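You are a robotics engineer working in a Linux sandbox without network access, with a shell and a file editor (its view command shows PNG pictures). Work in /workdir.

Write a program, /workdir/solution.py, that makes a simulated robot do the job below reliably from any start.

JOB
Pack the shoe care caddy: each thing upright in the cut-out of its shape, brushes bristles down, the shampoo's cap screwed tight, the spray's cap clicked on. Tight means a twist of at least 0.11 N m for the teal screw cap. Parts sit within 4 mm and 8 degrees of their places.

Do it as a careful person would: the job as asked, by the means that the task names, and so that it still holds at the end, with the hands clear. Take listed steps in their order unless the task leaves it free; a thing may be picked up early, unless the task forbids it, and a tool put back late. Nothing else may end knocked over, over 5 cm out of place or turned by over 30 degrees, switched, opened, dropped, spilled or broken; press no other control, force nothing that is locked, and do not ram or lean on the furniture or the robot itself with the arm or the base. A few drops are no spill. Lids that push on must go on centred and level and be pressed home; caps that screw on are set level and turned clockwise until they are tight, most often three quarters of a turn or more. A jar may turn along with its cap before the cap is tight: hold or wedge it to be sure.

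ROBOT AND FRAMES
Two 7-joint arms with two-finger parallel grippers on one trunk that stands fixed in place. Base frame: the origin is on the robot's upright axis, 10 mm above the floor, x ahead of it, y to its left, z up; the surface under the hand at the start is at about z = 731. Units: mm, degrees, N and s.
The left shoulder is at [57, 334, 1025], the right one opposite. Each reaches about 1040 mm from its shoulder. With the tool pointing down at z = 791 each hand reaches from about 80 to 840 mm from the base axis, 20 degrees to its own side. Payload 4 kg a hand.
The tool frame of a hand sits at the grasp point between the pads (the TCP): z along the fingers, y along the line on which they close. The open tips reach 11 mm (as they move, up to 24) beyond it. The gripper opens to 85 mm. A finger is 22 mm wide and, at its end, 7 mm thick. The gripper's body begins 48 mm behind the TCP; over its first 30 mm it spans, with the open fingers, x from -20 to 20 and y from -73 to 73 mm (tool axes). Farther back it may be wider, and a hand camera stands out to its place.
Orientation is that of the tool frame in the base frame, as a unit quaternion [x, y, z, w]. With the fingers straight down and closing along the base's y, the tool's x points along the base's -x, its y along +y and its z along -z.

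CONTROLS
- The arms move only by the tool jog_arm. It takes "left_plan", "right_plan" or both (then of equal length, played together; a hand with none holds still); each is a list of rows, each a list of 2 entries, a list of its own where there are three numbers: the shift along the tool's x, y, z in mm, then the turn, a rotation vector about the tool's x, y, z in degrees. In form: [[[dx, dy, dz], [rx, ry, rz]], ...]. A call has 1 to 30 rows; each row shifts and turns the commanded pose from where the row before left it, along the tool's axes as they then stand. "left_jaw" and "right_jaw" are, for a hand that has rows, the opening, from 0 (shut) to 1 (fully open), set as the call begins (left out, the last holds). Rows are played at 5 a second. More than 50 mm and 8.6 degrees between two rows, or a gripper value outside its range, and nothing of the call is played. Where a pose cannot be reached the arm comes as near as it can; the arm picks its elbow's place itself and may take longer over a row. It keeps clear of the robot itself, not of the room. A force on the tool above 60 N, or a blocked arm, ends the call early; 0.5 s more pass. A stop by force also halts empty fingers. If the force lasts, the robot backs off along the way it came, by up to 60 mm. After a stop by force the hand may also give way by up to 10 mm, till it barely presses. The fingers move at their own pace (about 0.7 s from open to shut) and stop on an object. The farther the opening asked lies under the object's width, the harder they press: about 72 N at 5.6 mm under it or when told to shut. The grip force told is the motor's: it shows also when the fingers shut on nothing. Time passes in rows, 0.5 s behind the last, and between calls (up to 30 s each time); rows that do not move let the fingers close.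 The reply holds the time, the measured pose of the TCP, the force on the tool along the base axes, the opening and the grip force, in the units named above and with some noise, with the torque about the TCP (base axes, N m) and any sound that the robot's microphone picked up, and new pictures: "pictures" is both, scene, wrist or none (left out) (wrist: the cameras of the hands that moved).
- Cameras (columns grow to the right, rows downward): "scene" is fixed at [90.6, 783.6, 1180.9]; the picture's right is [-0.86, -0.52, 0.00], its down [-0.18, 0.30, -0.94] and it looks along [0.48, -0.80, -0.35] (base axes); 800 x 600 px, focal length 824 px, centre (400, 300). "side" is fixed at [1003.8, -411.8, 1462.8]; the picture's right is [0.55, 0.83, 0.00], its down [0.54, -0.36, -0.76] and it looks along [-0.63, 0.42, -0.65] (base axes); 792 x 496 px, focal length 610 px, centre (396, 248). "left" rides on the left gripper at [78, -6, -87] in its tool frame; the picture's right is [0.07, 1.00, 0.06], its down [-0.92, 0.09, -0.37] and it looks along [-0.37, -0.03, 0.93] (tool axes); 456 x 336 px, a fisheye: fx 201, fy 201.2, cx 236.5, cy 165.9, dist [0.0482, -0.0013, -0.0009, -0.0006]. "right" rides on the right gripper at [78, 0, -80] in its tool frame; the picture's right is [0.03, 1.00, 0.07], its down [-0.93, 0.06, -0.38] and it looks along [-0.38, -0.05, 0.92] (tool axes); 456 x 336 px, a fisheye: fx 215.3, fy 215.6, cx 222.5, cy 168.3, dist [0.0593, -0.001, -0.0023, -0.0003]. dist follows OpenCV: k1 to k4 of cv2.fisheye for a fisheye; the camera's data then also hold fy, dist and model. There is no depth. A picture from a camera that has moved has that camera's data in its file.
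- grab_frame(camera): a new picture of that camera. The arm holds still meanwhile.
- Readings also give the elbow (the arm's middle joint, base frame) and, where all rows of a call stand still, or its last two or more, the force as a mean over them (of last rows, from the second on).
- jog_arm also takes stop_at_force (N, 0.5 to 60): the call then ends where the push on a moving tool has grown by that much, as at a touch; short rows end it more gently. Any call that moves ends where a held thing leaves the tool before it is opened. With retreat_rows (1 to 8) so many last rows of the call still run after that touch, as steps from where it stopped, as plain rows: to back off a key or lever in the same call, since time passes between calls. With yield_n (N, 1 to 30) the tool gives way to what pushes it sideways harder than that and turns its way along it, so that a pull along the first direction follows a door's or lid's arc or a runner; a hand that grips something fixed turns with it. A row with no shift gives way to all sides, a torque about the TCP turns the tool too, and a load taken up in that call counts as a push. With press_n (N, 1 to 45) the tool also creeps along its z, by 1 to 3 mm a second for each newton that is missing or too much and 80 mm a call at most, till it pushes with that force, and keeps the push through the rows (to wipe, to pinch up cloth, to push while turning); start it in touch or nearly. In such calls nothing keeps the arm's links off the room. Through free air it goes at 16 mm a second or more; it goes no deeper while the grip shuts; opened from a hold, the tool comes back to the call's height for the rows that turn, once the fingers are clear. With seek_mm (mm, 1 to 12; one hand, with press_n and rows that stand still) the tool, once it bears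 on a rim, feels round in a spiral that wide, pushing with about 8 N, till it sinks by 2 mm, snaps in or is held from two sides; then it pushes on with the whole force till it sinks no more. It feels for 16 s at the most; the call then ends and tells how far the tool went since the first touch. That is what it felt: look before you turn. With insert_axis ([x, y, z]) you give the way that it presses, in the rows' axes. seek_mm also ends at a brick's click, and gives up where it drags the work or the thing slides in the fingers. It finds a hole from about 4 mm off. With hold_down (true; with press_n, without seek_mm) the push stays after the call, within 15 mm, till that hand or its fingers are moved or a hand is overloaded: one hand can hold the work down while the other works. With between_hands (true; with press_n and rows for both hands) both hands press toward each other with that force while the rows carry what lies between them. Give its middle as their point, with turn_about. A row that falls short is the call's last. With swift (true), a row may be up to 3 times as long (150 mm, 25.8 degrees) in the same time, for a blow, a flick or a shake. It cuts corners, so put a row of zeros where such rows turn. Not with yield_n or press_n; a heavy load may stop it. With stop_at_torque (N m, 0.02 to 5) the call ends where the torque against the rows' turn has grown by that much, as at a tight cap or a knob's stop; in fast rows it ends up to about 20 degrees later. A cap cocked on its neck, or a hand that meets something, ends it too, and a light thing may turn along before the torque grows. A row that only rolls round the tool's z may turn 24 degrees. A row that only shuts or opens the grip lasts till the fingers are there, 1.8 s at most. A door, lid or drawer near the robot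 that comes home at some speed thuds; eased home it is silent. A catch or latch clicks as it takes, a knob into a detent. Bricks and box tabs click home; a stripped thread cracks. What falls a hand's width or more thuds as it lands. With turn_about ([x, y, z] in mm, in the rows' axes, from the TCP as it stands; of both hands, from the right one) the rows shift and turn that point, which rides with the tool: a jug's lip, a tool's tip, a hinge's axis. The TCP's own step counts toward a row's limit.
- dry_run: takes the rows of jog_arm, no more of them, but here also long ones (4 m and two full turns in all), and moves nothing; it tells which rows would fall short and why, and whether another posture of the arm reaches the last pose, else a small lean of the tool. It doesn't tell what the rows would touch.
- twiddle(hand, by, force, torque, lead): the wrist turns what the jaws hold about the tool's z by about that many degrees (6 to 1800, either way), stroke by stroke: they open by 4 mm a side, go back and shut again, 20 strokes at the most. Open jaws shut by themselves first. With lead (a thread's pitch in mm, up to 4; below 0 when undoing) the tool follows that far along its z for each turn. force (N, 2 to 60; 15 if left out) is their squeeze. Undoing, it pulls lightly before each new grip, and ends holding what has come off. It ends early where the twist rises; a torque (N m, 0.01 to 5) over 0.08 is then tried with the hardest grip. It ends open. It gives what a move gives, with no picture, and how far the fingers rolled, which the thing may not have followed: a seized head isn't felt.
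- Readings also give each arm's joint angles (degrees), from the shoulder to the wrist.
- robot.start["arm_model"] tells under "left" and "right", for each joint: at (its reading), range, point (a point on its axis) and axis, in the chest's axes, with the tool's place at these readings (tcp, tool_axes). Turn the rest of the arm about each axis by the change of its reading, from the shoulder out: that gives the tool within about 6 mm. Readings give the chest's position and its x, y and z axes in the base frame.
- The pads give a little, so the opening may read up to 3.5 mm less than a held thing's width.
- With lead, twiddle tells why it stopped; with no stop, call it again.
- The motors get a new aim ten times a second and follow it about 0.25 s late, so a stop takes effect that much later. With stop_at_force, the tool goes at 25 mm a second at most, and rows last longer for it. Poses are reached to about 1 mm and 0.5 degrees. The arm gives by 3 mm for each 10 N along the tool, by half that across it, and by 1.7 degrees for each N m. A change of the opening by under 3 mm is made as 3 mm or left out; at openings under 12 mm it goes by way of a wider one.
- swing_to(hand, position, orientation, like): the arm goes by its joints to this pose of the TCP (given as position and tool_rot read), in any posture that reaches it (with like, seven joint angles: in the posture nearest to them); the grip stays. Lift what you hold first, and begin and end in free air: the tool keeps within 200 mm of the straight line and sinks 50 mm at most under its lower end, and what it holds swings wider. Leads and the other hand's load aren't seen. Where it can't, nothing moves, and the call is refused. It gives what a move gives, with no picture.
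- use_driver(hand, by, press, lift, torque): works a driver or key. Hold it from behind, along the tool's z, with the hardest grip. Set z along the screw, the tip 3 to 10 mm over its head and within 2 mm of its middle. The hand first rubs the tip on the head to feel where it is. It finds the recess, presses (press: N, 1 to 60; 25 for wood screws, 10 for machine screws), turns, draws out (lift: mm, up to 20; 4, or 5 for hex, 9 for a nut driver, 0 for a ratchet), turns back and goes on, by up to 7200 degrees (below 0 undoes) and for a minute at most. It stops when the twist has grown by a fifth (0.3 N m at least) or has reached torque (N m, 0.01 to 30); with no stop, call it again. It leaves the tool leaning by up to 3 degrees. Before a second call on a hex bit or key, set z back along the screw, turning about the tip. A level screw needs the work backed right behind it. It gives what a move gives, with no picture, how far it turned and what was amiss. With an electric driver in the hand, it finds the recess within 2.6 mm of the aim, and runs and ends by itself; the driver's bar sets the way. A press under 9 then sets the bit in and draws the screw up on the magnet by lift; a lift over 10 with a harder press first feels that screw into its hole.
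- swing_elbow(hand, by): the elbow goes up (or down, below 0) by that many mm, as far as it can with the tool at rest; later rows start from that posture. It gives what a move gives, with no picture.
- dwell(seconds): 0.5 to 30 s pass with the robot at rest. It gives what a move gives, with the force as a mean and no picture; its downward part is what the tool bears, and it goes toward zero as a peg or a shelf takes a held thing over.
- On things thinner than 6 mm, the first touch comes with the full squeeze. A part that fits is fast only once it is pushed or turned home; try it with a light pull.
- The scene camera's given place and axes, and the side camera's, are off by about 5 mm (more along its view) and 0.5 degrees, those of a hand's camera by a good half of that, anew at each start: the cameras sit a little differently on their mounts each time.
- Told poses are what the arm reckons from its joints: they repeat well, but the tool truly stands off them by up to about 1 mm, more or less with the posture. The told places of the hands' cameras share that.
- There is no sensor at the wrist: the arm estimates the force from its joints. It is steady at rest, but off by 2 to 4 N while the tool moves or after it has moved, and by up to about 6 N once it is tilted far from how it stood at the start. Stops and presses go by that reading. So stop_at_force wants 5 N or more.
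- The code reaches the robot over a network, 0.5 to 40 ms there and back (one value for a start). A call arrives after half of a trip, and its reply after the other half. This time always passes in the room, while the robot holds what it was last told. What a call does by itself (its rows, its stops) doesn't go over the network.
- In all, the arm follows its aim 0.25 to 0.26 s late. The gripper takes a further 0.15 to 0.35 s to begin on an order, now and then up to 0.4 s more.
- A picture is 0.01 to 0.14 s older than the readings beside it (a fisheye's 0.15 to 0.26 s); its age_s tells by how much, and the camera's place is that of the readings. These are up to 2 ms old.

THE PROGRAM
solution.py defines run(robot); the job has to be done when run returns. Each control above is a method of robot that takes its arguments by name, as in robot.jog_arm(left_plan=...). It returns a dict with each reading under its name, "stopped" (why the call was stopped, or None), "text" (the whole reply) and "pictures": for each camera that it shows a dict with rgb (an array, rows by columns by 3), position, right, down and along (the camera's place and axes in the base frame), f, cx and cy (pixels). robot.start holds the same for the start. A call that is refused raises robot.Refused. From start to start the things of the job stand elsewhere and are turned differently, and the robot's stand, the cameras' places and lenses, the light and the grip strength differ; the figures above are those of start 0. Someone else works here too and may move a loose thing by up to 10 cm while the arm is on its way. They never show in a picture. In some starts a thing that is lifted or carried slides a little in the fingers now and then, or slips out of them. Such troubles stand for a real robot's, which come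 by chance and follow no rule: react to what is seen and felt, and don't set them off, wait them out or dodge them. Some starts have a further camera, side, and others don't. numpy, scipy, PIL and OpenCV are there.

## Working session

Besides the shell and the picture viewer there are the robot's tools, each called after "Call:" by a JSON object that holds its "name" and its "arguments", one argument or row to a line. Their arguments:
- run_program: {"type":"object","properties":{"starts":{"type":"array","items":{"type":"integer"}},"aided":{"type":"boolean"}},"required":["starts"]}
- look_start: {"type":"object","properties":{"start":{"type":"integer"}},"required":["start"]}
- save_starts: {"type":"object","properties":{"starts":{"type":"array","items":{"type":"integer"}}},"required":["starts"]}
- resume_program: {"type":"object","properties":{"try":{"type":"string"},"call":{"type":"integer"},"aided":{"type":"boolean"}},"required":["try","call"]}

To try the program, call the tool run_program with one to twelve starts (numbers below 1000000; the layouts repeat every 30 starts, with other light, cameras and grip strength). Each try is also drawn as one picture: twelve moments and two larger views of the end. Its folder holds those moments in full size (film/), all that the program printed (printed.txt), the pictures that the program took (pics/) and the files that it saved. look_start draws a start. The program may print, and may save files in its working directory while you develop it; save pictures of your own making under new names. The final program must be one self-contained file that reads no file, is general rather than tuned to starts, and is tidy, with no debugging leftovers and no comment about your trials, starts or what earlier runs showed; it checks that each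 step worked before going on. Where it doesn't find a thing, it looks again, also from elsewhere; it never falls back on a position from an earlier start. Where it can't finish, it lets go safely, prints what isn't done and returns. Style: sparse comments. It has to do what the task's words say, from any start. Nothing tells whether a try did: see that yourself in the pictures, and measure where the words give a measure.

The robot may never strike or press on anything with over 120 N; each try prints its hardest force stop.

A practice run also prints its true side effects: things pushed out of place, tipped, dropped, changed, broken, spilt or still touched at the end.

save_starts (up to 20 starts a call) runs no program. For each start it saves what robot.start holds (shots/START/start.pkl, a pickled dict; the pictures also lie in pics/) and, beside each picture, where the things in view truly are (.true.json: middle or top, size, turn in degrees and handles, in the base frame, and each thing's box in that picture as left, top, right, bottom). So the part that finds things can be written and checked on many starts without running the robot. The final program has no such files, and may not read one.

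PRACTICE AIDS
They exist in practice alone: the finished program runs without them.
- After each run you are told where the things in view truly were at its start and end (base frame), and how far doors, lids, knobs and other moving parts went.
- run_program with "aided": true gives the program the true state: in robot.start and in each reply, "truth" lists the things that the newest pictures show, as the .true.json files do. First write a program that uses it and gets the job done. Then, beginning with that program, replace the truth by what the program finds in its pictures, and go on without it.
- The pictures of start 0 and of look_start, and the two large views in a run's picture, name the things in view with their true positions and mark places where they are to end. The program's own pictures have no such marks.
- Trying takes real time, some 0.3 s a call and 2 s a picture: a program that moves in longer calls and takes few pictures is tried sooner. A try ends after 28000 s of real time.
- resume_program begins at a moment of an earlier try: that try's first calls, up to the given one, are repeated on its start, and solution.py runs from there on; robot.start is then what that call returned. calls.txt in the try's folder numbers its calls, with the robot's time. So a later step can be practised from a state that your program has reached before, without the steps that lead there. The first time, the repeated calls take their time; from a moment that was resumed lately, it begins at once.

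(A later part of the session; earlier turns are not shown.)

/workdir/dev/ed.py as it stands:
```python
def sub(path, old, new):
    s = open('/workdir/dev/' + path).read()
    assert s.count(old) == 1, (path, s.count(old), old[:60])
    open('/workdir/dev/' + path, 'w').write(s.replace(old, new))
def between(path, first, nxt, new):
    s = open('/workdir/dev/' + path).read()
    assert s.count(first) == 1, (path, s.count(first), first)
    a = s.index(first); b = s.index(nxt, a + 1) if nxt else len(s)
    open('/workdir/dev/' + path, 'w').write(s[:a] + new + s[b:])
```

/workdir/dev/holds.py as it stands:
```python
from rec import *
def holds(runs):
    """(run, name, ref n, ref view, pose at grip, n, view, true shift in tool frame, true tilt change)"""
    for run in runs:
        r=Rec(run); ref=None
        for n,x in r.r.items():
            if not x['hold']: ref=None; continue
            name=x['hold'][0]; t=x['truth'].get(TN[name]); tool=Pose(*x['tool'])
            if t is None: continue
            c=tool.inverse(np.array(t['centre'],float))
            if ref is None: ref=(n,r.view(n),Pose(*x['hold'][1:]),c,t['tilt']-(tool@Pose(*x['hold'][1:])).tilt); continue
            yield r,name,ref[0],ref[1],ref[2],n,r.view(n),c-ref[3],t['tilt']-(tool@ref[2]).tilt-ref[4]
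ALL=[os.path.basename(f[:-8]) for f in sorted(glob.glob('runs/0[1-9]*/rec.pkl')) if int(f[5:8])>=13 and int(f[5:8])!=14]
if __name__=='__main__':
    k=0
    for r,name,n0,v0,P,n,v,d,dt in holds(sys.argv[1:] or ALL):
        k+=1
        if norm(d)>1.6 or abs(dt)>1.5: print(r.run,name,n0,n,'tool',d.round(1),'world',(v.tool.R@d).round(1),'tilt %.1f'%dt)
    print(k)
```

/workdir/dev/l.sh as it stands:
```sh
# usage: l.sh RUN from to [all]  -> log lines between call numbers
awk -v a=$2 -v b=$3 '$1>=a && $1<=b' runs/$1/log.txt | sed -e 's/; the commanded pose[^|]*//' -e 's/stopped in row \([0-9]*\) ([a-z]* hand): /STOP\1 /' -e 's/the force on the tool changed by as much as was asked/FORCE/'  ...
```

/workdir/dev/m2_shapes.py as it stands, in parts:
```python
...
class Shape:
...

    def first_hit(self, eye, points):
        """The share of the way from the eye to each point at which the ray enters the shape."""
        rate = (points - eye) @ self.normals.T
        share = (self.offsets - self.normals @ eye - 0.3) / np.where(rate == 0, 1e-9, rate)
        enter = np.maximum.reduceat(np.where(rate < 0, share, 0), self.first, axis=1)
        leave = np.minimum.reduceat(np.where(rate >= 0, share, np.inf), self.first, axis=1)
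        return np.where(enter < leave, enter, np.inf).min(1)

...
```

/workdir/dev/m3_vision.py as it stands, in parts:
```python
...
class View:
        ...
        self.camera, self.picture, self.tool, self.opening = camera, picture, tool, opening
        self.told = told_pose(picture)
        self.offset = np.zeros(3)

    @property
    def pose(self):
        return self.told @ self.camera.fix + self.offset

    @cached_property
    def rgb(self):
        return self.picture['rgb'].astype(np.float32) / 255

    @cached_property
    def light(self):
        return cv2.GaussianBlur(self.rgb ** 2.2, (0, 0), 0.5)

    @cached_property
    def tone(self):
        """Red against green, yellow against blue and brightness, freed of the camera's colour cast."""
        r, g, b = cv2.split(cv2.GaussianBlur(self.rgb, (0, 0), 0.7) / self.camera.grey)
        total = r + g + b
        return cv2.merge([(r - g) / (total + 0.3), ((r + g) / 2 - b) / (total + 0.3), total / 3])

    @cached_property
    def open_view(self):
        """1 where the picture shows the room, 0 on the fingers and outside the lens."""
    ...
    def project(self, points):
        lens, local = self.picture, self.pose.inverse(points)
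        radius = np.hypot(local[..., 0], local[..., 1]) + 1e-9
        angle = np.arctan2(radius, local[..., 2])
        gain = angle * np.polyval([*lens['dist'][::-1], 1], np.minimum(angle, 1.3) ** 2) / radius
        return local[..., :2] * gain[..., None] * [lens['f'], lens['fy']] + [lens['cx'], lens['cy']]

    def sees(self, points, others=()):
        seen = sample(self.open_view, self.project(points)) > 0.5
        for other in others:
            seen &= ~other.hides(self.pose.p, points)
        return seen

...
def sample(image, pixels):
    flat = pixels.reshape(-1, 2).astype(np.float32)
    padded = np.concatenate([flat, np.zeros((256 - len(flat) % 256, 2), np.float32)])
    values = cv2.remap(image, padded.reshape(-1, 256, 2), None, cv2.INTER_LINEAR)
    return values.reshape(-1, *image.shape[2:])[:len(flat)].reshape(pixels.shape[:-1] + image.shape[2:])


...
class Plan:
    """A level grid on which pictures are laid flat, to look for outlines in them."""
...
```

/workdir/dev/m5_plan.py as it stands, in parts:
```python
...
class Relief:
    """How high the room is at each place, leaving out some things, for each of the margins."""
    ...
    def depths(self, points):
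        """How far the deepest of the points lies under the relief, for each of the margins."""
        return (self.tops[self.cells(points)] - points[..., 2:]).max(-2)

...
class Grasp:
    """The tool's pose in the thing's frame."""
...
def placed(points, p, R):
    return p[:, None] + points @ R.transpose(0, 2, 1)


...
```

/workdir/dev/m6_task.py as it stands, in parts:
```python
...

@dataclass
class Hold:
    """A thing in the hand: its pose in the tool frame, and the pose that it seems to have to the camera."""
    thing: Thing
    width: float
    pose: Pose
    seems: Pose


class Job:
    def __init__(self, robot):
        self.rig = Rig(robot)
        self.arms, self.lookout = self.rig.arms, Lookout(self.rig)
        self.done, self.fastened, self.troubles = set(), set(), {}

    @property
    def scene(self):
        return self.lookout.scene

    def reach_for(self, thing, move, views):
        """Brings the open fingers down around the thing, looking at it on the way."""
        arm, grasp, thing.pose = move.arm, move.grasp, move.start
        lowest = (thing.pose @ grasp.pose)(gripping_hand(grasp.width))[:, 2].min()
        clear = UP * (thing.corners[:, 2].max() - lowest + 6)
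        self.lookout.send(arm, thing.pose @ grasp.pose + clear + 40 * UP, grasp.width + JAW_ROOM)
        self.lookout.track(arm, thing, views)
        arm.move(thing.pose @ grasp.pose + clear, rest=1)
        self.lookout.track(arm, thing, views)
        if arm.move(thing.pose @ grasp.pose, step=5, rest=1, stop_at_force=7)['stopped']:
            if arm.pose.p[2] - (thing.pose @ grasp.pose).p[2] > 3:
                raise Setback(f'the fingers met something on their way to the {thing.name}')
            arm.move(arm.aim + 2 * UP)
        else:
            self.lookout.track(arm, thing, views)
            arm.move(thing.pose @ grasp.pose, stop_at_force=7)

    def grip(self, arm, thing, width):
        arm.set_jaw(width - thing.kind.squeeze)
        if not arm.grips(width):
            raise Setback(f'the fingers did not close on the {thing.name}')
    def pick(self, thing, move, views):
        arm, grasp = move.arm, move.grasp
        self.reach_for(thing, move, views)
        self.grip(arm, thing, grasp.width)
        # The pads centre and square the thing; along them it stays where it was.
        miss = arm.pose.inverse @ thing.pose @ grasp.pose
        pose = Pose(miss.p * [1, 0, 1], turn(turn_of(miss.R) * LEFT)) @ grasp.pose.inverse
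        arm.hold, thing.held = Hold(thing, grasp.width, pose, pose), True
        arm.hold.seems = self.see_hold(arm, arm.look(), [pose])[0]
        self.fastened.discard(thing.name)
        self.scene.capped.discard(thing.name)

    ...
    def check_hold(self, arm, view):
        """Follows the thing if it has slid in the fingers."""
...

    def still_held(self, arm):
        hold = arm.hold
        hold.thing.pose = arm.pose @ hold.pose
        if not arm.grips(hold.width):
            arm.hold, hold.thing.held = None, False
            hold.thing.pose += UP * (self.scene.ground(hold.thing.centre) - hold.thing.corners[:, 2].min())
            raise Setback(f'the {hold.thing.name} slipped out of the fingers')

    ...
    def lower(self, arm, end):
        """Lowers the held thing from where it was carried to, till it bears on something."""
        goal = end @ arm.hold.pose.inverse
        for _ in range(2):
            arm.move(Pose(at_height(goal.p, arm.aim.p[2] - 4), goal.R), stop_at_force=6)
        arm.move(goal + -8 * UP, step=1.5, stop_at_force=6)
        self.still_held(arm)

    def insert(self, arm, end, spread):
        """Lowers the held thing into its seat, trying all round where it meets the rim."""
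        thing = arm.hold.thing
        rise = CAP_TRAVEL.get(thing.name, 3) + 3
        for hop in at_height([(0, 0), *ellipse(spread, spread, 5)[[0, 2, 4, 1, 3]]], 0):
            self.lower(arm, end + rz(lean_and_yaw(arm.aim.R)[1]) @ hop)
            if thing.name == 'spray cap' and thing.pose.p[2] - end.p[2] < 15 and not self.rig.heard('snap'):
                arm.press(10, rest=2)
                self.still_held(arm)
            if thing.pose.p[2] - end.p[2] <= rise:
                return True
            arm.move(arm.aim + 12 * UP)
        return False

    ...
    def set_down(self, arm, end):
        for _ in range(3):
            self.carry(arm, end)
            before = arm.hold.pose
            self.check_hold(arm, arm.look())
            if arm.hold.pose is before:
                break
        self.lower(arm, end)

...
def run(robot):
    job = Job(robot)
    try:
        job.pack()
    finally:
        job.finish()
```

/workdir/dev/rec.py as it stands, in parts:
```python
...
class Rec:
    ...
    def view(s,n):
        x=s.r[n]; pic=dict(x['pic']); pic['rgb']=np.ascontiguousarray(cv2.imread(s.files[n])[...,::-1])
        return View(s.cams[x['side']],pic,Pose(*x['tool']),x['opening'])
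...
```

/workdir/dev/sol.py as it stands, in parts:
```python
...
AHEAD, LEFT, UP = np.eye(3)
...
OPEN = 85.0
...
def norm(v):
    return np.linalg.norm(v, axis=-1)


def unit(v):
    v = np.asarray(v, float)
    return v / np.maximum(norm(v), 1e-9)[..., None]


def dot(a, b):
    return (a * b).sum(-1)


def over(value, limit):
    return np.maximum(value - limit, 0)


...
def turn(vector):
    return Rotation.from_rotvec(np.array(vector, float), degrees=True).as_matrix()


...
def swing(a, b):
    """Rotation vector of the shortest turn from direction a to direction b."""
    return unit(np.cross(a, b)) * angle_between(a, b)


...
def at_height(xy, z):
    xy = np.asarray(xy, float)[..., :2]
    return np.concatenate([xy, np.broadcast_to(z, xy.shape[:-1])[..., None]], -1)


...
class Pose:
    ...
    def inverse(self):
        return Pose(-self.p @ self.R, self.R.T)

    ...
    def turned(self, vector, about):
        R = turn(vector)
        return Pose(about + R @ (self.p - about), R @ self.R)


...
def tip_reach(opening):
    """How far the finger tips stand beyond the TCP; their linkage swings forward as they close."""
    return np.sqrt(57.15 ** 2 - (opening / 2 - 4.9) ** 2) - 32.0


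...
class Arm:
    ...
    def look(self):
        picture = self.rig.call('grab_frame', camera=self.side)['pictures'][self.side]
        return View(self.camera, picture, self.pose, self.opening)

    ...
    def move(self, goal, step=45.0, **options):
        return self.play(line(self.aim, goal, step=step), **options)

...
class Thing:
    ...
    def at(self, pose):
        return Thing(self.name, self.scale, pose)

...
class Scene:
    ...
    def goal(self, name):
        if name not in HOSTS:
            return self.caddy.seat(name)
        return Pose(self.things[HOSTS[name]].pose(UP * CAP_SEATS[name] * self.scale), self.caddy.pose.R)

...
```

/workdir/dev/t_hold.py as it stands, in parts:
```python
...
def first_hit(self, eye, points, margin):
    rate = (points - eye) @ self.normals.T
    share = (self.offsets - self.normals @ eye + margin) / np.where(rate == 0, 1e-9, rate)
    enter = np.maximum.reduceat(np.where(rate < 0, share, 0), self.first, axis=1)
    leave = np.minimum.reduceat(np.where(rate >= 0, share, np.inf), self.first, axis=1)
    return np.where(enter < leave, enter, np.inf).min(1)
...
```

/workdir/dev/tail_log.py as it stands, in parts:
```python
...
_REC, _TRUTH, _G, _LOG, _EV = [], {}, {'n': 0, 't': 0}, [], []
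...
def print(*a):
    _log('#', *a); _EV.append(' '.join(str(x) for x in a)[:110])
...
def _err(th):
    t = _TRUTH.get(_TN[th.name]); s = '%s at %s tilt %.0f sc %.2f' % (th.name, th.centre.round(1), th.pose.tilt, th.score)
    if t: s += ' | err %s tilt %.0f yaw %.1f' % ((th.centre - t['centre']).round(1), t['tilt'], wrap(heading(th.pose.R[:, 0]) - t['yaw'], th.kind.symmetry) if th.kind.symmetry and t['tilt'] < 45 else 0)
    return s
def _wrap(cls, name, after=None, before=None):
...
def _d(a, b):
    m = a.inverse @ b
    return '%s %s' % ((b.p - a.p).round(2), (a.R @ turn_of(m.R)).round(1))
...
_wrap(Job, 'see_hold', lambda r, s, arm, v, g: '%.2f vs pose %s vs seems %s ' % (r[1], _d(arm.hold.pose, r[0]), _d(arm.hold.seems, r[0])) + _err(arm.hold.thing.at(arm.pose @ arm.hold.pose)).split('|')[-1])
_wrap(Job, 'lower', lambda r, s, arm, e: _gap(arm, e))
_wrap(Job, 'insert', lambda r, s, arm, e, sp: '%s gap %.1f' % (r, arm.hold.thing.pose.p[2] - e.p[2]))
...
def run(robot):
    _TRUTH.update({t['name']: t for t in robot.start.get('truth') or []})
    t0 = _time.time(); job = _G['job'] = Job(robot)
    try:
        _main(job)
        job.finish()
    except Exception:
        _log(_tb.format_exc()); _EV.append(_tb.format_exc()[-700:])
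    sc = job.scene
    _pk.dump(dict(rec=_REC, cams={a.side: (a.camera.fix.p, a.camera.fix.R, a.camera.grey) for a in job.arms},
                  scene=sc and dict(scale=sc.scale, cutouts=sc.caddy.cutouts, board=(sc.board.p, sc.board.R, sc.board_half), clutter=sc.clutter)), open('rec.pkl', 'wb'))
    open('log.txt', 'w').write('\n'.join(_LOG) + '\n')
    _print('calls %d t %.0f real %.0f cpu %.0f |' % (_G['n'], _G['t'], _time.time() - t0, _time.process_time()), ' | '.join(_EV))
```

```bash
cd /workdir && sh dev/l.sh 016_start6 98 165 all | grep -v "< refit 1.00\|< refit 0.9\|jaw: 1.0" | cut -c1-200 | awk 'NR<17 || $1>148'; sh dev/l.sh 016_start6 511 545 all | grep -v "< refit 1.00\|< refit 0.9\|jaw: 1.0" | cut -c1-200;  grep -B6 "holds_twist" runs/016_start6/log.txt | cut -c1-170 | tail -7
```

```text
 100 234.2 < examine oval brush at [347.1 308.5 772.8] tilt 0 sc 0.69 | err [ 0.1 -0.5 0.8] tilt 0 yaw -0.1 belief 0.69 
 100 234.2 > reach_for left cost 1.7 w 32.1 grasp [ 0. 0. 56.] lean 0/0 end [483. 25. 767.]
 101 238.3 . jog_a l 17 {left_jaw: 0.54} [346.5 309.2 861.1] yaw -166.0 [0. 0.] F [0.3 0.3 0. ] T [-0.02 -0.07 -0.06] w 46.4 0.1 
 102 238.3 < track oval brush at [347.2 308.4 773.4] tilt 0 sc 0.69 | err [ 0.2 -0.6 1.4] tilt 0 yaw 0.3
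 103 239.2 . jog_a l 2 {} [347.7 308.6 822.7] yaw -166.1 [0. 0.] F [-0.6 -0.3 0.7] T [-0.04 -0.14 -0.11] w 46.4 0.0 
 104 239.2 < track oval brush at [347.2 308.2 773.5] tilt 0 sc 0.69 | err [ 0.2 -0.8 1.5] tilt 0 yaw 0.3
 105 240.5 . jog_a l 4 {stop_at_force: 7} [347.5 308. 810. ] yaw -165.6 [0. 0.] F [ 0.3 0.2 -0.2] T [-0.13 0.02 -0.28] w 46.4 0.0 
 106 240.5 < track oval brush at [347.2 308.1 773.5] tilt 0 sc 0.69 | err [ 0.2 -0.9 1.5] tilt 0 yaw 0.2
 107 241.3 . jog_a l 1 {stop_at_force: 7} [347.6 308. 811.2] yaw -165.6 [ 0. -0.] F [ 1. 0.3 -0.3] T [-0.06 0.11 -0.13] w 46.4 0.0 
 108 243.7 ! jog_a l 2 {left_jaw: 0.3} [348.6 307.4 815.6] yaw -165.6 [-1. -0.] F [ 0.2 -1.9 1.1] T [ 0.19 0.02 -0.12] w 24.8 0.5 STOP2 the held thing left the tool
 108 243.7 ! SETBACK the fingers did not close on the oval brush
 109 244.6 . jog_a l 2 {left_jaw: 0.29} [348.5 307.6 815.6] yaw -165.6 [-1. -0.] F [ 0.1 -1.8 1.3] T [ 0.15 0.01 -0.13] w 24.8 0.0 
 110 246.1 . jog_a l 5 {} [348.2 307.8 937.7] yaw -165.6 [-1. -1.] F [0.1 0.2 0.4] T [-0.13 -0.17 -0.18] w 24.8 0.0 
 110 246.1 > advance === oval brush
 117 262.6 < examine oval brush at [347.4 308. 772.8] tilt 0 sc 0.67 | err [-0.6 0. 0.8] tilt 0 yaw -0.5 belief 0.67 
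 117 262.6 > reach_for left cost 1.7 w 32.1 grasp [ 0. 0. 56.] lean 0/0 end [483. 25. 767.]
 151 319.5 < examine oval brush at [347.6 308. 772.8] tilt 0 sc 0.70 | err [-0.4 0. 0.8] tilt 0 yaw 0.3 belief 0.70 
 151 319.5 > reach_for left cost 1.7 w 32.1 grasp [ 0. 0. 56.] lean 0/0 end [483. 25. 767.]
 152 323.7 . jog_a l 18 {left_jaw: 0.54} [347.4 308.6 861.8] yaw -165.7 [-0. 0.] F [-0.7 0.5 0.4] T [-0.02 -0.13 0.08] w 46.4 0.0 
 153 323.7 < track oval brush at [347.5 307.8 773.3] tilt 0 sc 0.70 | err [-0.5 -0.2 1.3] tilt 0 yaw 0.3
 154 324.7 . jog_a l 2 {} [348.4 307.9 822.2] yaw -165.7 [-0. 0.] F [-0.4 0.1 1.5] T [-0.14 -0.14 -0.3 ] w 46.4 0.1 
 155 324.7 < track oval brush at [347.5 307.7 773.4] tilt 0 sc 0.70 | err [-0.5 -0.3 1.4] tilt 0 yaw 0.3
 156 326.0 . jog_a l 4 {stop_at_force: 7} [347.6 307.4 810.9] yaw -165.7 [-0. 0.] F [0.7 1. 1.5] T [-0.32 0.1 -0.19] w 46.4 0.1 
 157 326.0 < track oval brush at [347.4 307.6 773.3] tilt 0 sc 0.70 | err [-0.6 -0.4 1.3] tilt 0 yaw 0.2
 158 326.8 . jog_a l 1 {stop_at_force: 7} [347.7 307.4 811. ] yaw -165.7 [-0. 0.] F [0.7 1.1 1.3] T [-0.34 0.1 -0.19] w 46.4 0.0 
 159 328.8 . jog_a l 2 {left_jaw: 0.3} [347.5 307.3 809.9] yaw -165.7 [ 0. -0.] F [-0.3 0.8 0.7] T [-0.2 -0.09 -0.16] w 32.5 72.4 
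 160 328.8 < see_hold 0.74 vs pose [-0.39 0.28 0.21] [ 0. -0.2 0. ] vs seems [-0.39 0.28 0.21] [ 0. -0.2 0. ] err [-0.5 -0.6 1.3] tilt 1 yaw 0.3
 161 331.4 . jog_a l 10 {} [482.9 24.5 849.9] yaw -168.7 [ 0. -0.] F [-0.1 -1. -1. ] T [ 0.06 -0.27 0.02] w 32.5 72.4 
 162 331.4 < see_hold 0.79 vs pose [-0.53 0.23 0.04] [ 0. -1.6 0.1] vs seems [-0.14 -0.05 -0.17] [-0. -1.5 0.1] err [-1. -0.4 1.3] tilt 0 yaw 0.3
 163 332.2 . jog_a l 1 {stop_at_force: 6} [482.8 24.2 845.7] yaw -168.7 [ 0. -1.] F [-0.8 -0.3 -1.5] T [-0.09 -0.11 -0.24] w 32.5 72.8 
 164 332.9 . jog_a l 1 {stop_at_force: 6} [483.1 24.3 842.3] yaw -168.7 [-0. -0.] F [-1.1 -0.5 0. ] T [-0.07 -0.19 -0.16] w 32.5 72.4 
 165 336.8 ! jog_a l 19 {stop_at_force: 6} [482.3 24. 822.6] yaw -168.7 [-0. -0.] F [-0.7 -1. 0.9] T [ 0.12 -0.32 -0.25] w 32.5 72.1 STOP17 FORCE
 165 336.8 < lower oval brush gap 0.5 off [-0.43 -0.47]
 165 336.8 < insert True gap 0.5
 511 1019.7 < see_hold 0.85 vs pose [-0.42 0.33 -0.33] [ 0. -1.2 0. ] vs seems [-0.42 0.33 -0.33] [ 0. -1.2 0. ] err [ 0.1 0.1 -0.2] tilt 0 yaw 0.0
 512 1022.5 . jog_a l 11 {} [533.2 88.6 933.6] yaw 176.3 [-0. 0.] F [0.1 0. 0.1] T [-0.07 -0.09 -0.13] w 40.4 13.6 
 513 1022.5 < see_hold 0.75 vs pose [ 0.07 0.4 -0.42] [ 0. -1.2 0. ] vs seems [ 0.49 0.07 -0.09] [-0. 0.1 -0. ] err [-0.4 -0.4 -0. ] tilt 0 yaw 0.0
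 514 1023.3 . jog_a l 1 {stop_at_force: 6} [533.3 88.5 929.1] yaw 176.3 [-0. 0.] F [-0.6 -0.4 -0.1] T [-0.02 -0.21 -0.2 ] w 40.4 14.1 
 515 1024.0 . jog_a l 1 {stop_at_force: 6} [532.5 87.6 924.7] yaw 176.3 [-0. 0.] F [ 0.5 -0.5 0. ] T [ 0.06 -0.12 -0.24] w 40.4 13.3 
 516 1029.3 ! jog_a l 26 {stop_at_force: 6} [533.3 88.2 895. ] yaw 176.3 [-0. 0.] F [-0.2 0.7 1.6] T [ 0.06 -0.08 -0.15] w 41.2 20.9 STOP24 FORCE
 516 1029.3 < lower spray cap gap 0.6 off [ 0.23 -0.09]
 517 1030.2 . jog_a l 2 {press_n: 10} [533.7 87.8 894.9] yaw 176.4 [-0. 0.] F [-1.8 1.2 8.6] T [ 0.16 -0.03 -0.12] w 41.2 21.4 
 517 1030.2 < insert True gap 0.5
 518 1031.9 . jog_a l 2 {left_jaw: 0.65} [533.6 87.9 895. ] yaw 176.4 [0. 0.] F [-0.6 1.1 1.3] T [-0.14 -0.19 -0.12] w 55.5 0.0 
 519 1032.8 . jog_a l 2 {} [532.5 88.3 933.7] yaw 176.4 [-0. 0.] F [1.1 0.4 0.4] T [-0.22 -0.01 -0.05] w 55.5 0.1 
 519 1032.8 > advance === spray cap
 525 1040.7 < examine spray cap at [532.6 88.4 876.5] tilt 0 sc 0.74 | err [-0.4 0.4 -0.5] tilt 0 yaw 0.0 belief 0.74 goal miss [ 0.1 -0.2 0.9]
 525 1040.7 > press_home None
 526 1043.7 . jog_a l 7 {left_jaw: 0.0} [532.8 89.2 931.2] yaw -150.2 [-0. -0.] F [0.4 0.4 1.9] T [-0.17 -0.2 0.11] w 0.0 65.3 
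 527 1043.7 < track spray cap at [533.2 88.1 876.4] tilt 0 sc 0.74 | err [ 0.2 0.1 -0.6] tilt 0 yaw 0.0
 528 1046.9 . jog_a l 13 {stop_at_force: 6} [533.1 87.8 916.2] yaw -150.2 [-0. -0.] F [-1.6 -1.5 6.2] T [ 0.34 -0.21 -0.06] w 0.0 82.6 
 528 1046.9 ! SETBACK the fingers did not meet the spray cap
 529 1048.6 . jog_a l 2 {left_jaw: 0.16} [533. 87.9 916.7] yaw -150.2 [ 0. -0.] F [-1. -1.1 2. ] T [ 0.17 -0.39 -0.05] w 14.0 0.5 
 530 1049.3 . jog_a l 1 {} [532.9 88.2 933.2] yaw -150.2 [ 0. -0.] F [-0.1 -1.3 0.6] T [ 0.2 -0.15 -0.24] w 14.0 0.2 
 530 1049.3 > advance === spray cap
 536 1057.7 < examine spray cap at [532.7 88.2 876.4] tilt 0 sc 0.74 | err [-0.3 0.2 -0.6] tilt 0 yaw 0.0 belief 0.74 goal miss [ 0.3 -0.2 0.7]
 536 1057.7 > press_home None
 537 1061.0 . jog_a l 7 {left_jaw: 0.0} [532.4 88.4 931.9] yaw -150.2 [-0. 0.] F [-0.9 -0.5 0.8] T [-0.01 -0.19 -0.17] w 0.0 74.1 
 538 1061.0 < track spray cap at [532.9 87.8 876.4] tilt 0 sc 0.74 | err [-0.1 -0.2 -0.6] tilt 0 yaw 0.0
 539 1064.3 ! jog_a l 13 {stop_at_force: 6} [532.8 88.3 916.6] yaw -150.2 [-0. 0.] F [-0.6 -0.7 0.3] T [ 0.12 -0.13 -0.17] w 0.0 82.7 STOP13 FORCE
 540 1066.0 . jog_a l 6 {press_n: 14} [533.6 87.6 916.2] yaw -149.8 [-0. -1.] F [-2.7 0.6 14.2] T [-0.04 -0.09 -0.08] w 0.0 82.8 
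 541 1067.7 . jog_a l 6 {press_n: 22} [534.6 87.5 916.2] yaw -149.7 [-0. -1.] F [-4.4 0.9 22.2] T [-0.06 -0.17 -0.23] w 0.0 83.4 
 542 1069.4 . jog_a l 6 {press_n: 30} [534.7 86.6 915.6] yaw -149.8 [-1. -1.] F [-4.6 0.8 29.7] T [-0.16 -0.02 -0.3 ] w 0.0 83.0 
 543 1071.1 ! jog_a l 6 {press_n: 38} [533.4 86.7 914.4] yaw -150.0 [-0. -1.] F [-5.9 -0.1 38.9] T [ 0.01 -0.15 -0.26] w 0.0 82.2 heard: snap 
 544 1072.2 . jog_a l 3 {} [530.2 91.1 932.1] yaw -150.0 [1. 1.] F [ 0.2 -0.7 0.5] T [ 0.1 -0.04 -0.26] w 0.0 74.2 
 544 1072.2 > advance === spray cap
 449  902.2 .   jog_a l 24 {} [457.1  73.9 886.7] yaw -150.2 [-0. -0.] F [-0.9 -0.1  0. ] T [-0.23 -0.23 -0.12] w 40.0 0.2 | q [ 39.  32.  10.  95.  -6.  54. -57.]
 450  903.9 .   jog_a l 2 {'left_jaw': 0.22} [457.8  74.8 886.6] yaw -150.2 [ 0. -0.] F [-1.3 -0.1  1.3] T [-0.3  -0.33 -0.19] w 26.4 79.7 | q [ 39.  32.  10.  95.  -6.  
 451  912.0 .   jog_a l 30 {'stop_at_torque': 0.3} [458.6  74.7 886. ] yaw 120.1 [ 0. -0.] F [ 1.6  0.3 -0.7] T [-0.18 -0.26 -0.18] w 26.4 79.3 | q [ 23.  32. -14.  95.  
 452  913.6 !   jog_a l 30 {'stop_at_torque': 0.3} [458.7  75.  886. ] yaw 110.9 [-0. -0.] F [ 1.6 -1.4  0. ] T [-0.08 -0.12 -0.2 ] w 26.4 79.1 stopped in row 4 (left han
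 453  914.7 .   jog_a l 3 {} [458.9  75.1 886. ] yaw 109.7 [-0. -0.] F [-0.5  0.4  0.6] T [-0.01 -0.09  0.78] w 26.4 80.1 | q [ 21.  33. -17.  95.  11.  54.  28.]
 454  916.0 .   jog_a l 2 {'left_jaw': 0.47} [458.9  75.2 886. ] yaw 108.1 [-0. -0.] F [-0.8  0.4  0.2] T [-0.1  -0.31 -0.19] w 40.0 0.0 | q [ 21.  33. -18.  95.  12.  54
 454  916.0 < holds_twist (None, np.True_)
```

```bash
cd /workdir/dev && grep -n "see_hold\|seems\|check_hold" m*_*.py tail_log.py | cut -c1-140; grep -n "contact" m5_plan.py; grep -n "1.8 + 0.8\|did not meet" -B1 m6_task.py
```

```text
m6_task.py:184:    """A thing in the hand: its pose in the tool frame, and the pose that it seems to have to the camera."""
m6_task.py:188:    seems: Pose
m6_task.py:231:        arm.hold.seems = self.see_hold(arm, arm.look(), [pose])[0]
m6_task.py:235:    def see_hold(self, arm, view, guesses):
m6_task.py:243:    def check_hold(self, arm, view):
m6_task.py:246:        guesses = [hold.seems.turned(angle * LEFT, pads) + np.array([x, 0, z])
m6_task.py:248:        seems, score = self.see_hold(arm, view, guesses)
m6_task.py:249:        now, before = (view.project(hold.thing.at(view.tool @ pose).corners) for pose in (seems, hold.seems))
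m6_task.py:251:            hold.pose, hold.seems = seems @ hold.seems.inverse @ hold.pose, seems
m6_task.py:308:            self.check_hold(arm, view)
m6_task.py:325:            self.check_hold(arm, arm.look())
tail_log.py:68:_wrap(Job, 'see_hold', lambda r, s, arm, v, g: '%.2f vs pose %s vs seems %s ' % (r[1], _d(arm.hold.pose, r[0]), _d(arm.hold.s
84:            contact = norm(np.ptp(touching, axis=0)) if len(touching) else 0
85:            if contact > 6 and width < OPEN - 4 and pose.inverse(shape.corners)[:, 2].min() > -35:
86:                grasps.append(Grasp(pose, width, cost + (8 - bite) / 8 + over(12, contact) / 3))
383-                stops += 1
384:                if self.holds_twist(arm, axis, width, min(1.8 + 0.8 * stops, 6)):
--
407-        if not arm.move(goal + -4 * UP, step=1.5, stop_at_force=6)['stopped']:
408:            raise Setback('the fingers did not meet the spray cap')
```

```bash
cd /workdir/dev && python - <<'EOF'
from ed import *
sub('m2_shapes.py', "def first_hit(self, eye, points):", "def first_hit(self, eye, points, margin=-0.3):")
sub('m2_shapes.py', "self.normals @ eye - 0.3)", "self.normals @ eye + margin)")
sub('m3_vision.py', '''    @cached_property
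    def open_view(self):''', '''    @cached_property
    def grain(self):
        """The direction of edges, whichever side is brighter, as pairs of length up to 1."""
        image = cv2.GaussianBlur(np.sqrt(self.rgb), (0, 0), 1.0)
        x, y = cv2.Sobel(image, -1, 1, 0), cv2.Sobel(image, -1, 0, 1)
        pairs = np.dstack([dot(x, x) - dot(y, y), 2 * dot(x, y)])
        return pairs / (norm(pairs)[..., None] + 0.01)

    @cached_property
    def open_view(self):''')
between('m6_task.py', '@dataclass\nclass Hold:', 'class Job:', '''class Hold:
    """A thing in the hand: its pose in the tool frame, and the edges that it showed when it was gripped."""

    def __init__(self, thing, width, pose, view):
        self.thing, self.width, self.pose = thing, width, pose
        self.first_pose, self.first_down = pose, -view.tool.R[2]
        shown, eye = thing.at(view.tool @ pose), view.pose.p
        screen = Pose(shown.centre, turn(swing(UP, eye - shown.centre)))
        grid = Plan(screen, (150, 150), thing.shape.radius / 60).points.reshape(-1, 3)
        share = thing.shape.first_hit(shown.pose.inverse(eye), shown.pose.inverse(grid), margin=0.6)
        points = eye + (grid - eye)[share < 9] * share[share < 9, None]
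        points = points[view.sees(points) & (norm(sample(view.grain, view.project(points))) > 0.5)]
        points = points[::len(points) // 500 + 1]
        self.points, self.grain = view.tool.inverse(points), sample(view.grain, view.project(points))

    def follow(self, view):
        """Finds how the thing has slid and turned between the pads, most likely downward; true if it has."""
        pads, total = UP * (tip_reach(self.width) - 8), (self.grain ** 2).sum()
        downs = unit(np.linspace(self.first_down, -view.tool.R[2], 7) * [1, 0, 1])
        slips = np.array([[*down * way, angle] for down, way, angle in product(downs, range(28), range(-12, 13, 3))])
        for step in (1, 1, 0.5, 0.25, 0):
            shifts, angles = slips[:, :3], slips[:, 3:]
            pixels = view.project(view.tool(placed(self.points - pads, pads + shifts, turn(angles * LEFT))))
            seen = sample(view.open_view, pixels)
            match = dot(dot(sample(view.grain, pixels), self.grain), seen)
            match /= np.maximum(seen @ dot(self.grain, self.grain), 0.6 * total + 1)
            aside = norm(shifts[:, None] - over(shifts @ downs.T, 0)[..., None] * downs).min(1)
            best = slips[np.argmax(match - 0.025 * aside - 0.012 * norm(angles) - 0.003 * norm(shifts))]
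            slips = best + step * np.array(list(product((-1, 0, 1), [0], (-1, 0, 1), (-1.5, 0, 1.5))))
        pose, corners = self.first_pose.turned(best[3] * LEFT, pads) + best[:3], self.thing.shape.corners
        slid = norm(pose(corners) - self.pose(corners)).mean() > 1.3
        if slid:
            self.pose = pose
        self.thing.pose = view.tool @ self.pose
        return slid


''')
between('m6_task.py', "        arm.hold, thing.held = Hold(", "    def still_held", '''        arm.hold, thing.held = Hold(thing, grasp.width, pose, arm.look()), True
        self.fastened.discard(thing.name)
        self.scene.capped.discard(thing.name)

''')
sub('m6_task.py', "            self.check_hold(arm, view)\n", "            arm.hold.follow(view)\n")
sub('m6_task.py', '''            before = arm.hold.pose
            self.check_hold(arm, arm.look())
            if arm.hold.pose is before:
''', '''            if not arm.hold.follow(arm.look()):
''')
sub('m6_task.py', '''        for _ in range(2):
            arm.move(Pose(at_height(goal.p, arm.aim.p[2] - 4), goal.R), stop_at_force=6)
''', '''        mouth = Relief(self.scene, [arm.hold.thing.name]).depths(arm.hold.thing.at(end).points)[0]
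        for gap in (7, 3):
            arm.move(goal + UP * (mouth + gap), stop_at_force=6)
''')
sub('m6_task.py', '''            arm.move(arm.aim + 12 * UP)
        return False''', '''            arm.move(arm.aim + 8 * UP)
        return False''')
sub('m6_task.py', "min(1.8 + 0.8 * stops, 6)", "min(0.5 + 0.7 * stops, 5)")
sub('m6_task.py', '''        if not arm.move(goal + -4 * UP, step=1.5, stop_at_force=6)['stopped']:
''', '''        arm.move(goal + -6 * UP, step=1.5, stop_at_force=6)
        if arm.pose.p[2] < goal.p[2] - 3.5:
''')
sub('m5_plan.py', '''            contact = norm(np.ptp(touching, axis=0)) if len(touching) else 0
            if contact > 6 and width < OPEN - 4 and pose.inverse(shape.corners)[:, 2].min() > -35:
                grasps.append(Grasp(pose, width, cost + (8 - bite) / 8 + over(12, contact) / 3))
''', '''            if len(touching) and width < OPEN - 4 and pose.inverse(shape.corners)[:, 2].min() > -35:
                contact, depth = norm(np.ptp(touching, axis=0)), tip_reach(width) - touching[:, 2].min()
                if contact > 6 and depth > 5:
                    grasps.append(Grasp(pose, width, cost + (8 - bite) / 8 + over(12, contact) / 3 + over(9, depth) / 2))
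''')
between('tail_log.py', "_wrap(Job, 'see_hold'", "_wrap(Job, 'lower'", '''_wrap(Hold, 'follow', lambda r, s, v: (r and _EV.append('slid %s %.0f' % (s.thing.name[-6:], norm(s.pose.p - s.first_pose.p))), '%s %s ' % (r, _d(s.first_pose, s.pose)) + _err(s.thing).split('|')[-1])[1])
''')
sub('tail_log.py', "' | '.join(_EV))", "' | '.join(e + ('*%d' % len(list(g))).replace('*1', '') for e, g in __import__('itertools').groupby(_EV))[:900])")
sub('tail_log.py', "_tb.format_exc()[-700:]", "_tb.format_exc()[-90:]")
EOF
cd .. && python dev/build.py dev/tail_log.py && export OMP_NUM_THREADS=1 OPENBLAS_NUM_THREADS=1 && cat > dev/t1.py <<'EOF'
from holds import *
E=[]
for r,name,n0,v0,Pg,n,v,d,dt in holds(sys.argv[1:] or ALL):
    th=Thing(name,r.d['scene']['scale'],v0.tool@Pg); t=time.time()
    h=Hold(th,v.opening,Pg,v0); s=h.follow(v)
    e=(h.pose(th.shape.centre)-Pg(th.shape.centre)-d)[[0,2]]; E.append([*e,time.time()-t])
    if s or norm(e)>2: print(r.run[5:],name,n,s,d.round(1),e.round(1))
print(np.percentile(np.abs(E),[50,90,100],axis=0))
EOF
python dev/t1.py; sh dev/l.sh 016_start1 174 200 | grep -v "STOP.* FORCE" | cut -c1-170; sh dev/l.sh 016_start19 466 478 | grep -v "STOP.* FORCE" | cut -c1-170; sh dev/l.sh 016_start19 40 180 | grep -v "STOP.* FORCE\|> sweep\|refit" | cut -c1-170
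```

```text
solution.py 1935 lines
013_start0 spray can 792 True [-0.2 -0.1 15.8] [ 0.3 -0.6]
013_start0 spray can 794 True [-1.2 -0.2 16.2] [ 1.3 -0.4]
013_start0 spray can 796 True [-0.5  0.1 16.1] [0.7 0.1]
015_start8 oval brush 110 True [-0.3 -0.3  1.5] [0.3 0.8]
015_start8 shampoo 285 True [-0.7  0.3  2.8] [ 0.6 -0.7]
015_start8 shampoo 311 True [-0.5  0.3  2.2] [-0.  0.]
015_start8 spray can 447 True [-0.2  1.   3.5] [0.9 0.2]
016_start1 oval brush 118 False [-0.1 -0.5  2.1] [ 0.1 -2.1]
016_start1 lace packet 322 True [0.6 0.2 3.1] [-0.3 -0.9]
016_start1 shampoo 362 True [0.6 0.1 1.5] [-0.8 -1. ]
016_start19 shampoo 472 True [-0.5 -1.1  4.3] [ 0.5 -0.3]
016_start19 shampoo 474 True [ 0.1 -0.7  5. ] [-0.1 -0.3]
016_start19 spray can 796 True [-2.8 -0.1 10.6] [ 1.4 -1.1]
016_start19 spray can 798 True [-2.3  0.2 10.8] [ 0.3 -0.6]
[[0.34 0.44 0.11]
 [0.95 0.87 0.13]
 [1.62 2.06 0.17]]
 175 346.1 < see_hold 0.81 vs pose [ 0.16 0.03 -0.46] [0. 1.2 0.2] vs seems [ 0.71 0.3 -0.04] [0.1 0.9 0.2] err [1. 0.4 0.6] tilt 0 yaw -0.1
 175 346.1 < refit 0.99 n 1 [592.51 -13.82 690.55] yaw 30.52
 178 349.8 < lower sole brush gap 11.4 off [ 0.47 -0.15]
 182 353.8 < lower sole brush gap 13.3 off [-0.64 -0.1 ]
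 186 359.3 < lower sole brush gap 0.5 off [0.33 0.34]
 186 359.3 < insert True gap 0.5
 188 362.1 > advance === sole brush
 196 381.9 < refit 0.95 n 3 [592.24 -13.63 690.5 ] yaw 30.58
 196 381.9 < examine sole brush at [570.3 -83.9 693.8] tilt 0 sc 0.67 | err [-0.7 1.1 -1.2] tilt 0 yaw -0.4 belief 0.67 goal miss [ 0.5 0.2 -0.6]
 196 381.9 > advance === wax tin
 468 927.9 < see_hold 0.60 vs pose [ 0.15 -0.01 0.14] [ 0. -0.1 0. ] vs seems [ 0.15 -0.01 0.14] [ 0. -0.1 0. ] err [1. 0.1 0.6] tilt 0 yaw 0.4
 470 930.5 < see_hold 0.63 vs pose [-0.26 0.22 -0.01] [ 0. -0.3 0. ] vs seems [-0.41 0.23 -0.15] [-0. -0.1 0. ] err [1.1 0.5 0.5] tilt 0 yaw 0.9
 470 930.5 < refit 0.70 n 1 [ 581.09 -143.22 739.72] yaw 21.89
 472 932.0 < refit 0.94 n 1 [ 581.65 -142.8 740.86] yaw 22.04
 472 932.0 < recover_caddy (None, np.True_)
 474 933.7 < see_hold 0.61 vs pose [0.89 0.25 1.2 ] [ 0. -1.1 0. ] vs seems [0.74 0.26 1.06] [-0. -1. 0.] err [0.7 0.1 5.6] tilt 0 yaw -0.1
 474 933.7 < refit 0.72 n 1 [ 581.05 -143.43 739. ] yaw 21.48
 477 938.6 < lower shampoo gap 5.3 off [ 0.79 -0.42]
 477 938.6 < insert True gap 5.3
 58 141.4 < examine whitener stick at [712.3 151. 714.9] tilt 90 sc 0.57 | err [ 0.3 -0. -0.1] tilt 90 yaw 0.0 belief 0.52 
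 65 159.4 < examine oval brush at [502.5 226.9 732.8] tilt 0 sc 0.66 | err [ 0.5 -0.1 0.8] tilt 0 yaw 0.1 belief 0.66 
 83 201.0 < examine spray can at [ 457.7 -573.2 723.1] tilt 90 sc 0.52 | err [ 0.7 -0.2 1.1] tilt 90 yaw 0.0 belief 0.42 
 173 362.2 < survey scale 0.968 acket 0.85 ampoo 0.61 stick 0.52 brush 0.80 raser 0.82 x tin 0.64 brush 0.66 w cap 0.78 y can 0.42 y cap 0.81
 173 362.2 > advance === eraser
 180 379.2 < examine eraser at [ 405.6 -410.9 731.7] tilt 0 sc 0.80 | err [0.6 0.1 0.7] tilt 0 yaw 0.0 belief 0.80 
 180 379.2 > reach_for right cost 6.3 w 22.5 grasp [-4. 0. 40.] lean 15/15 end [ 541. -347. 715.]
```

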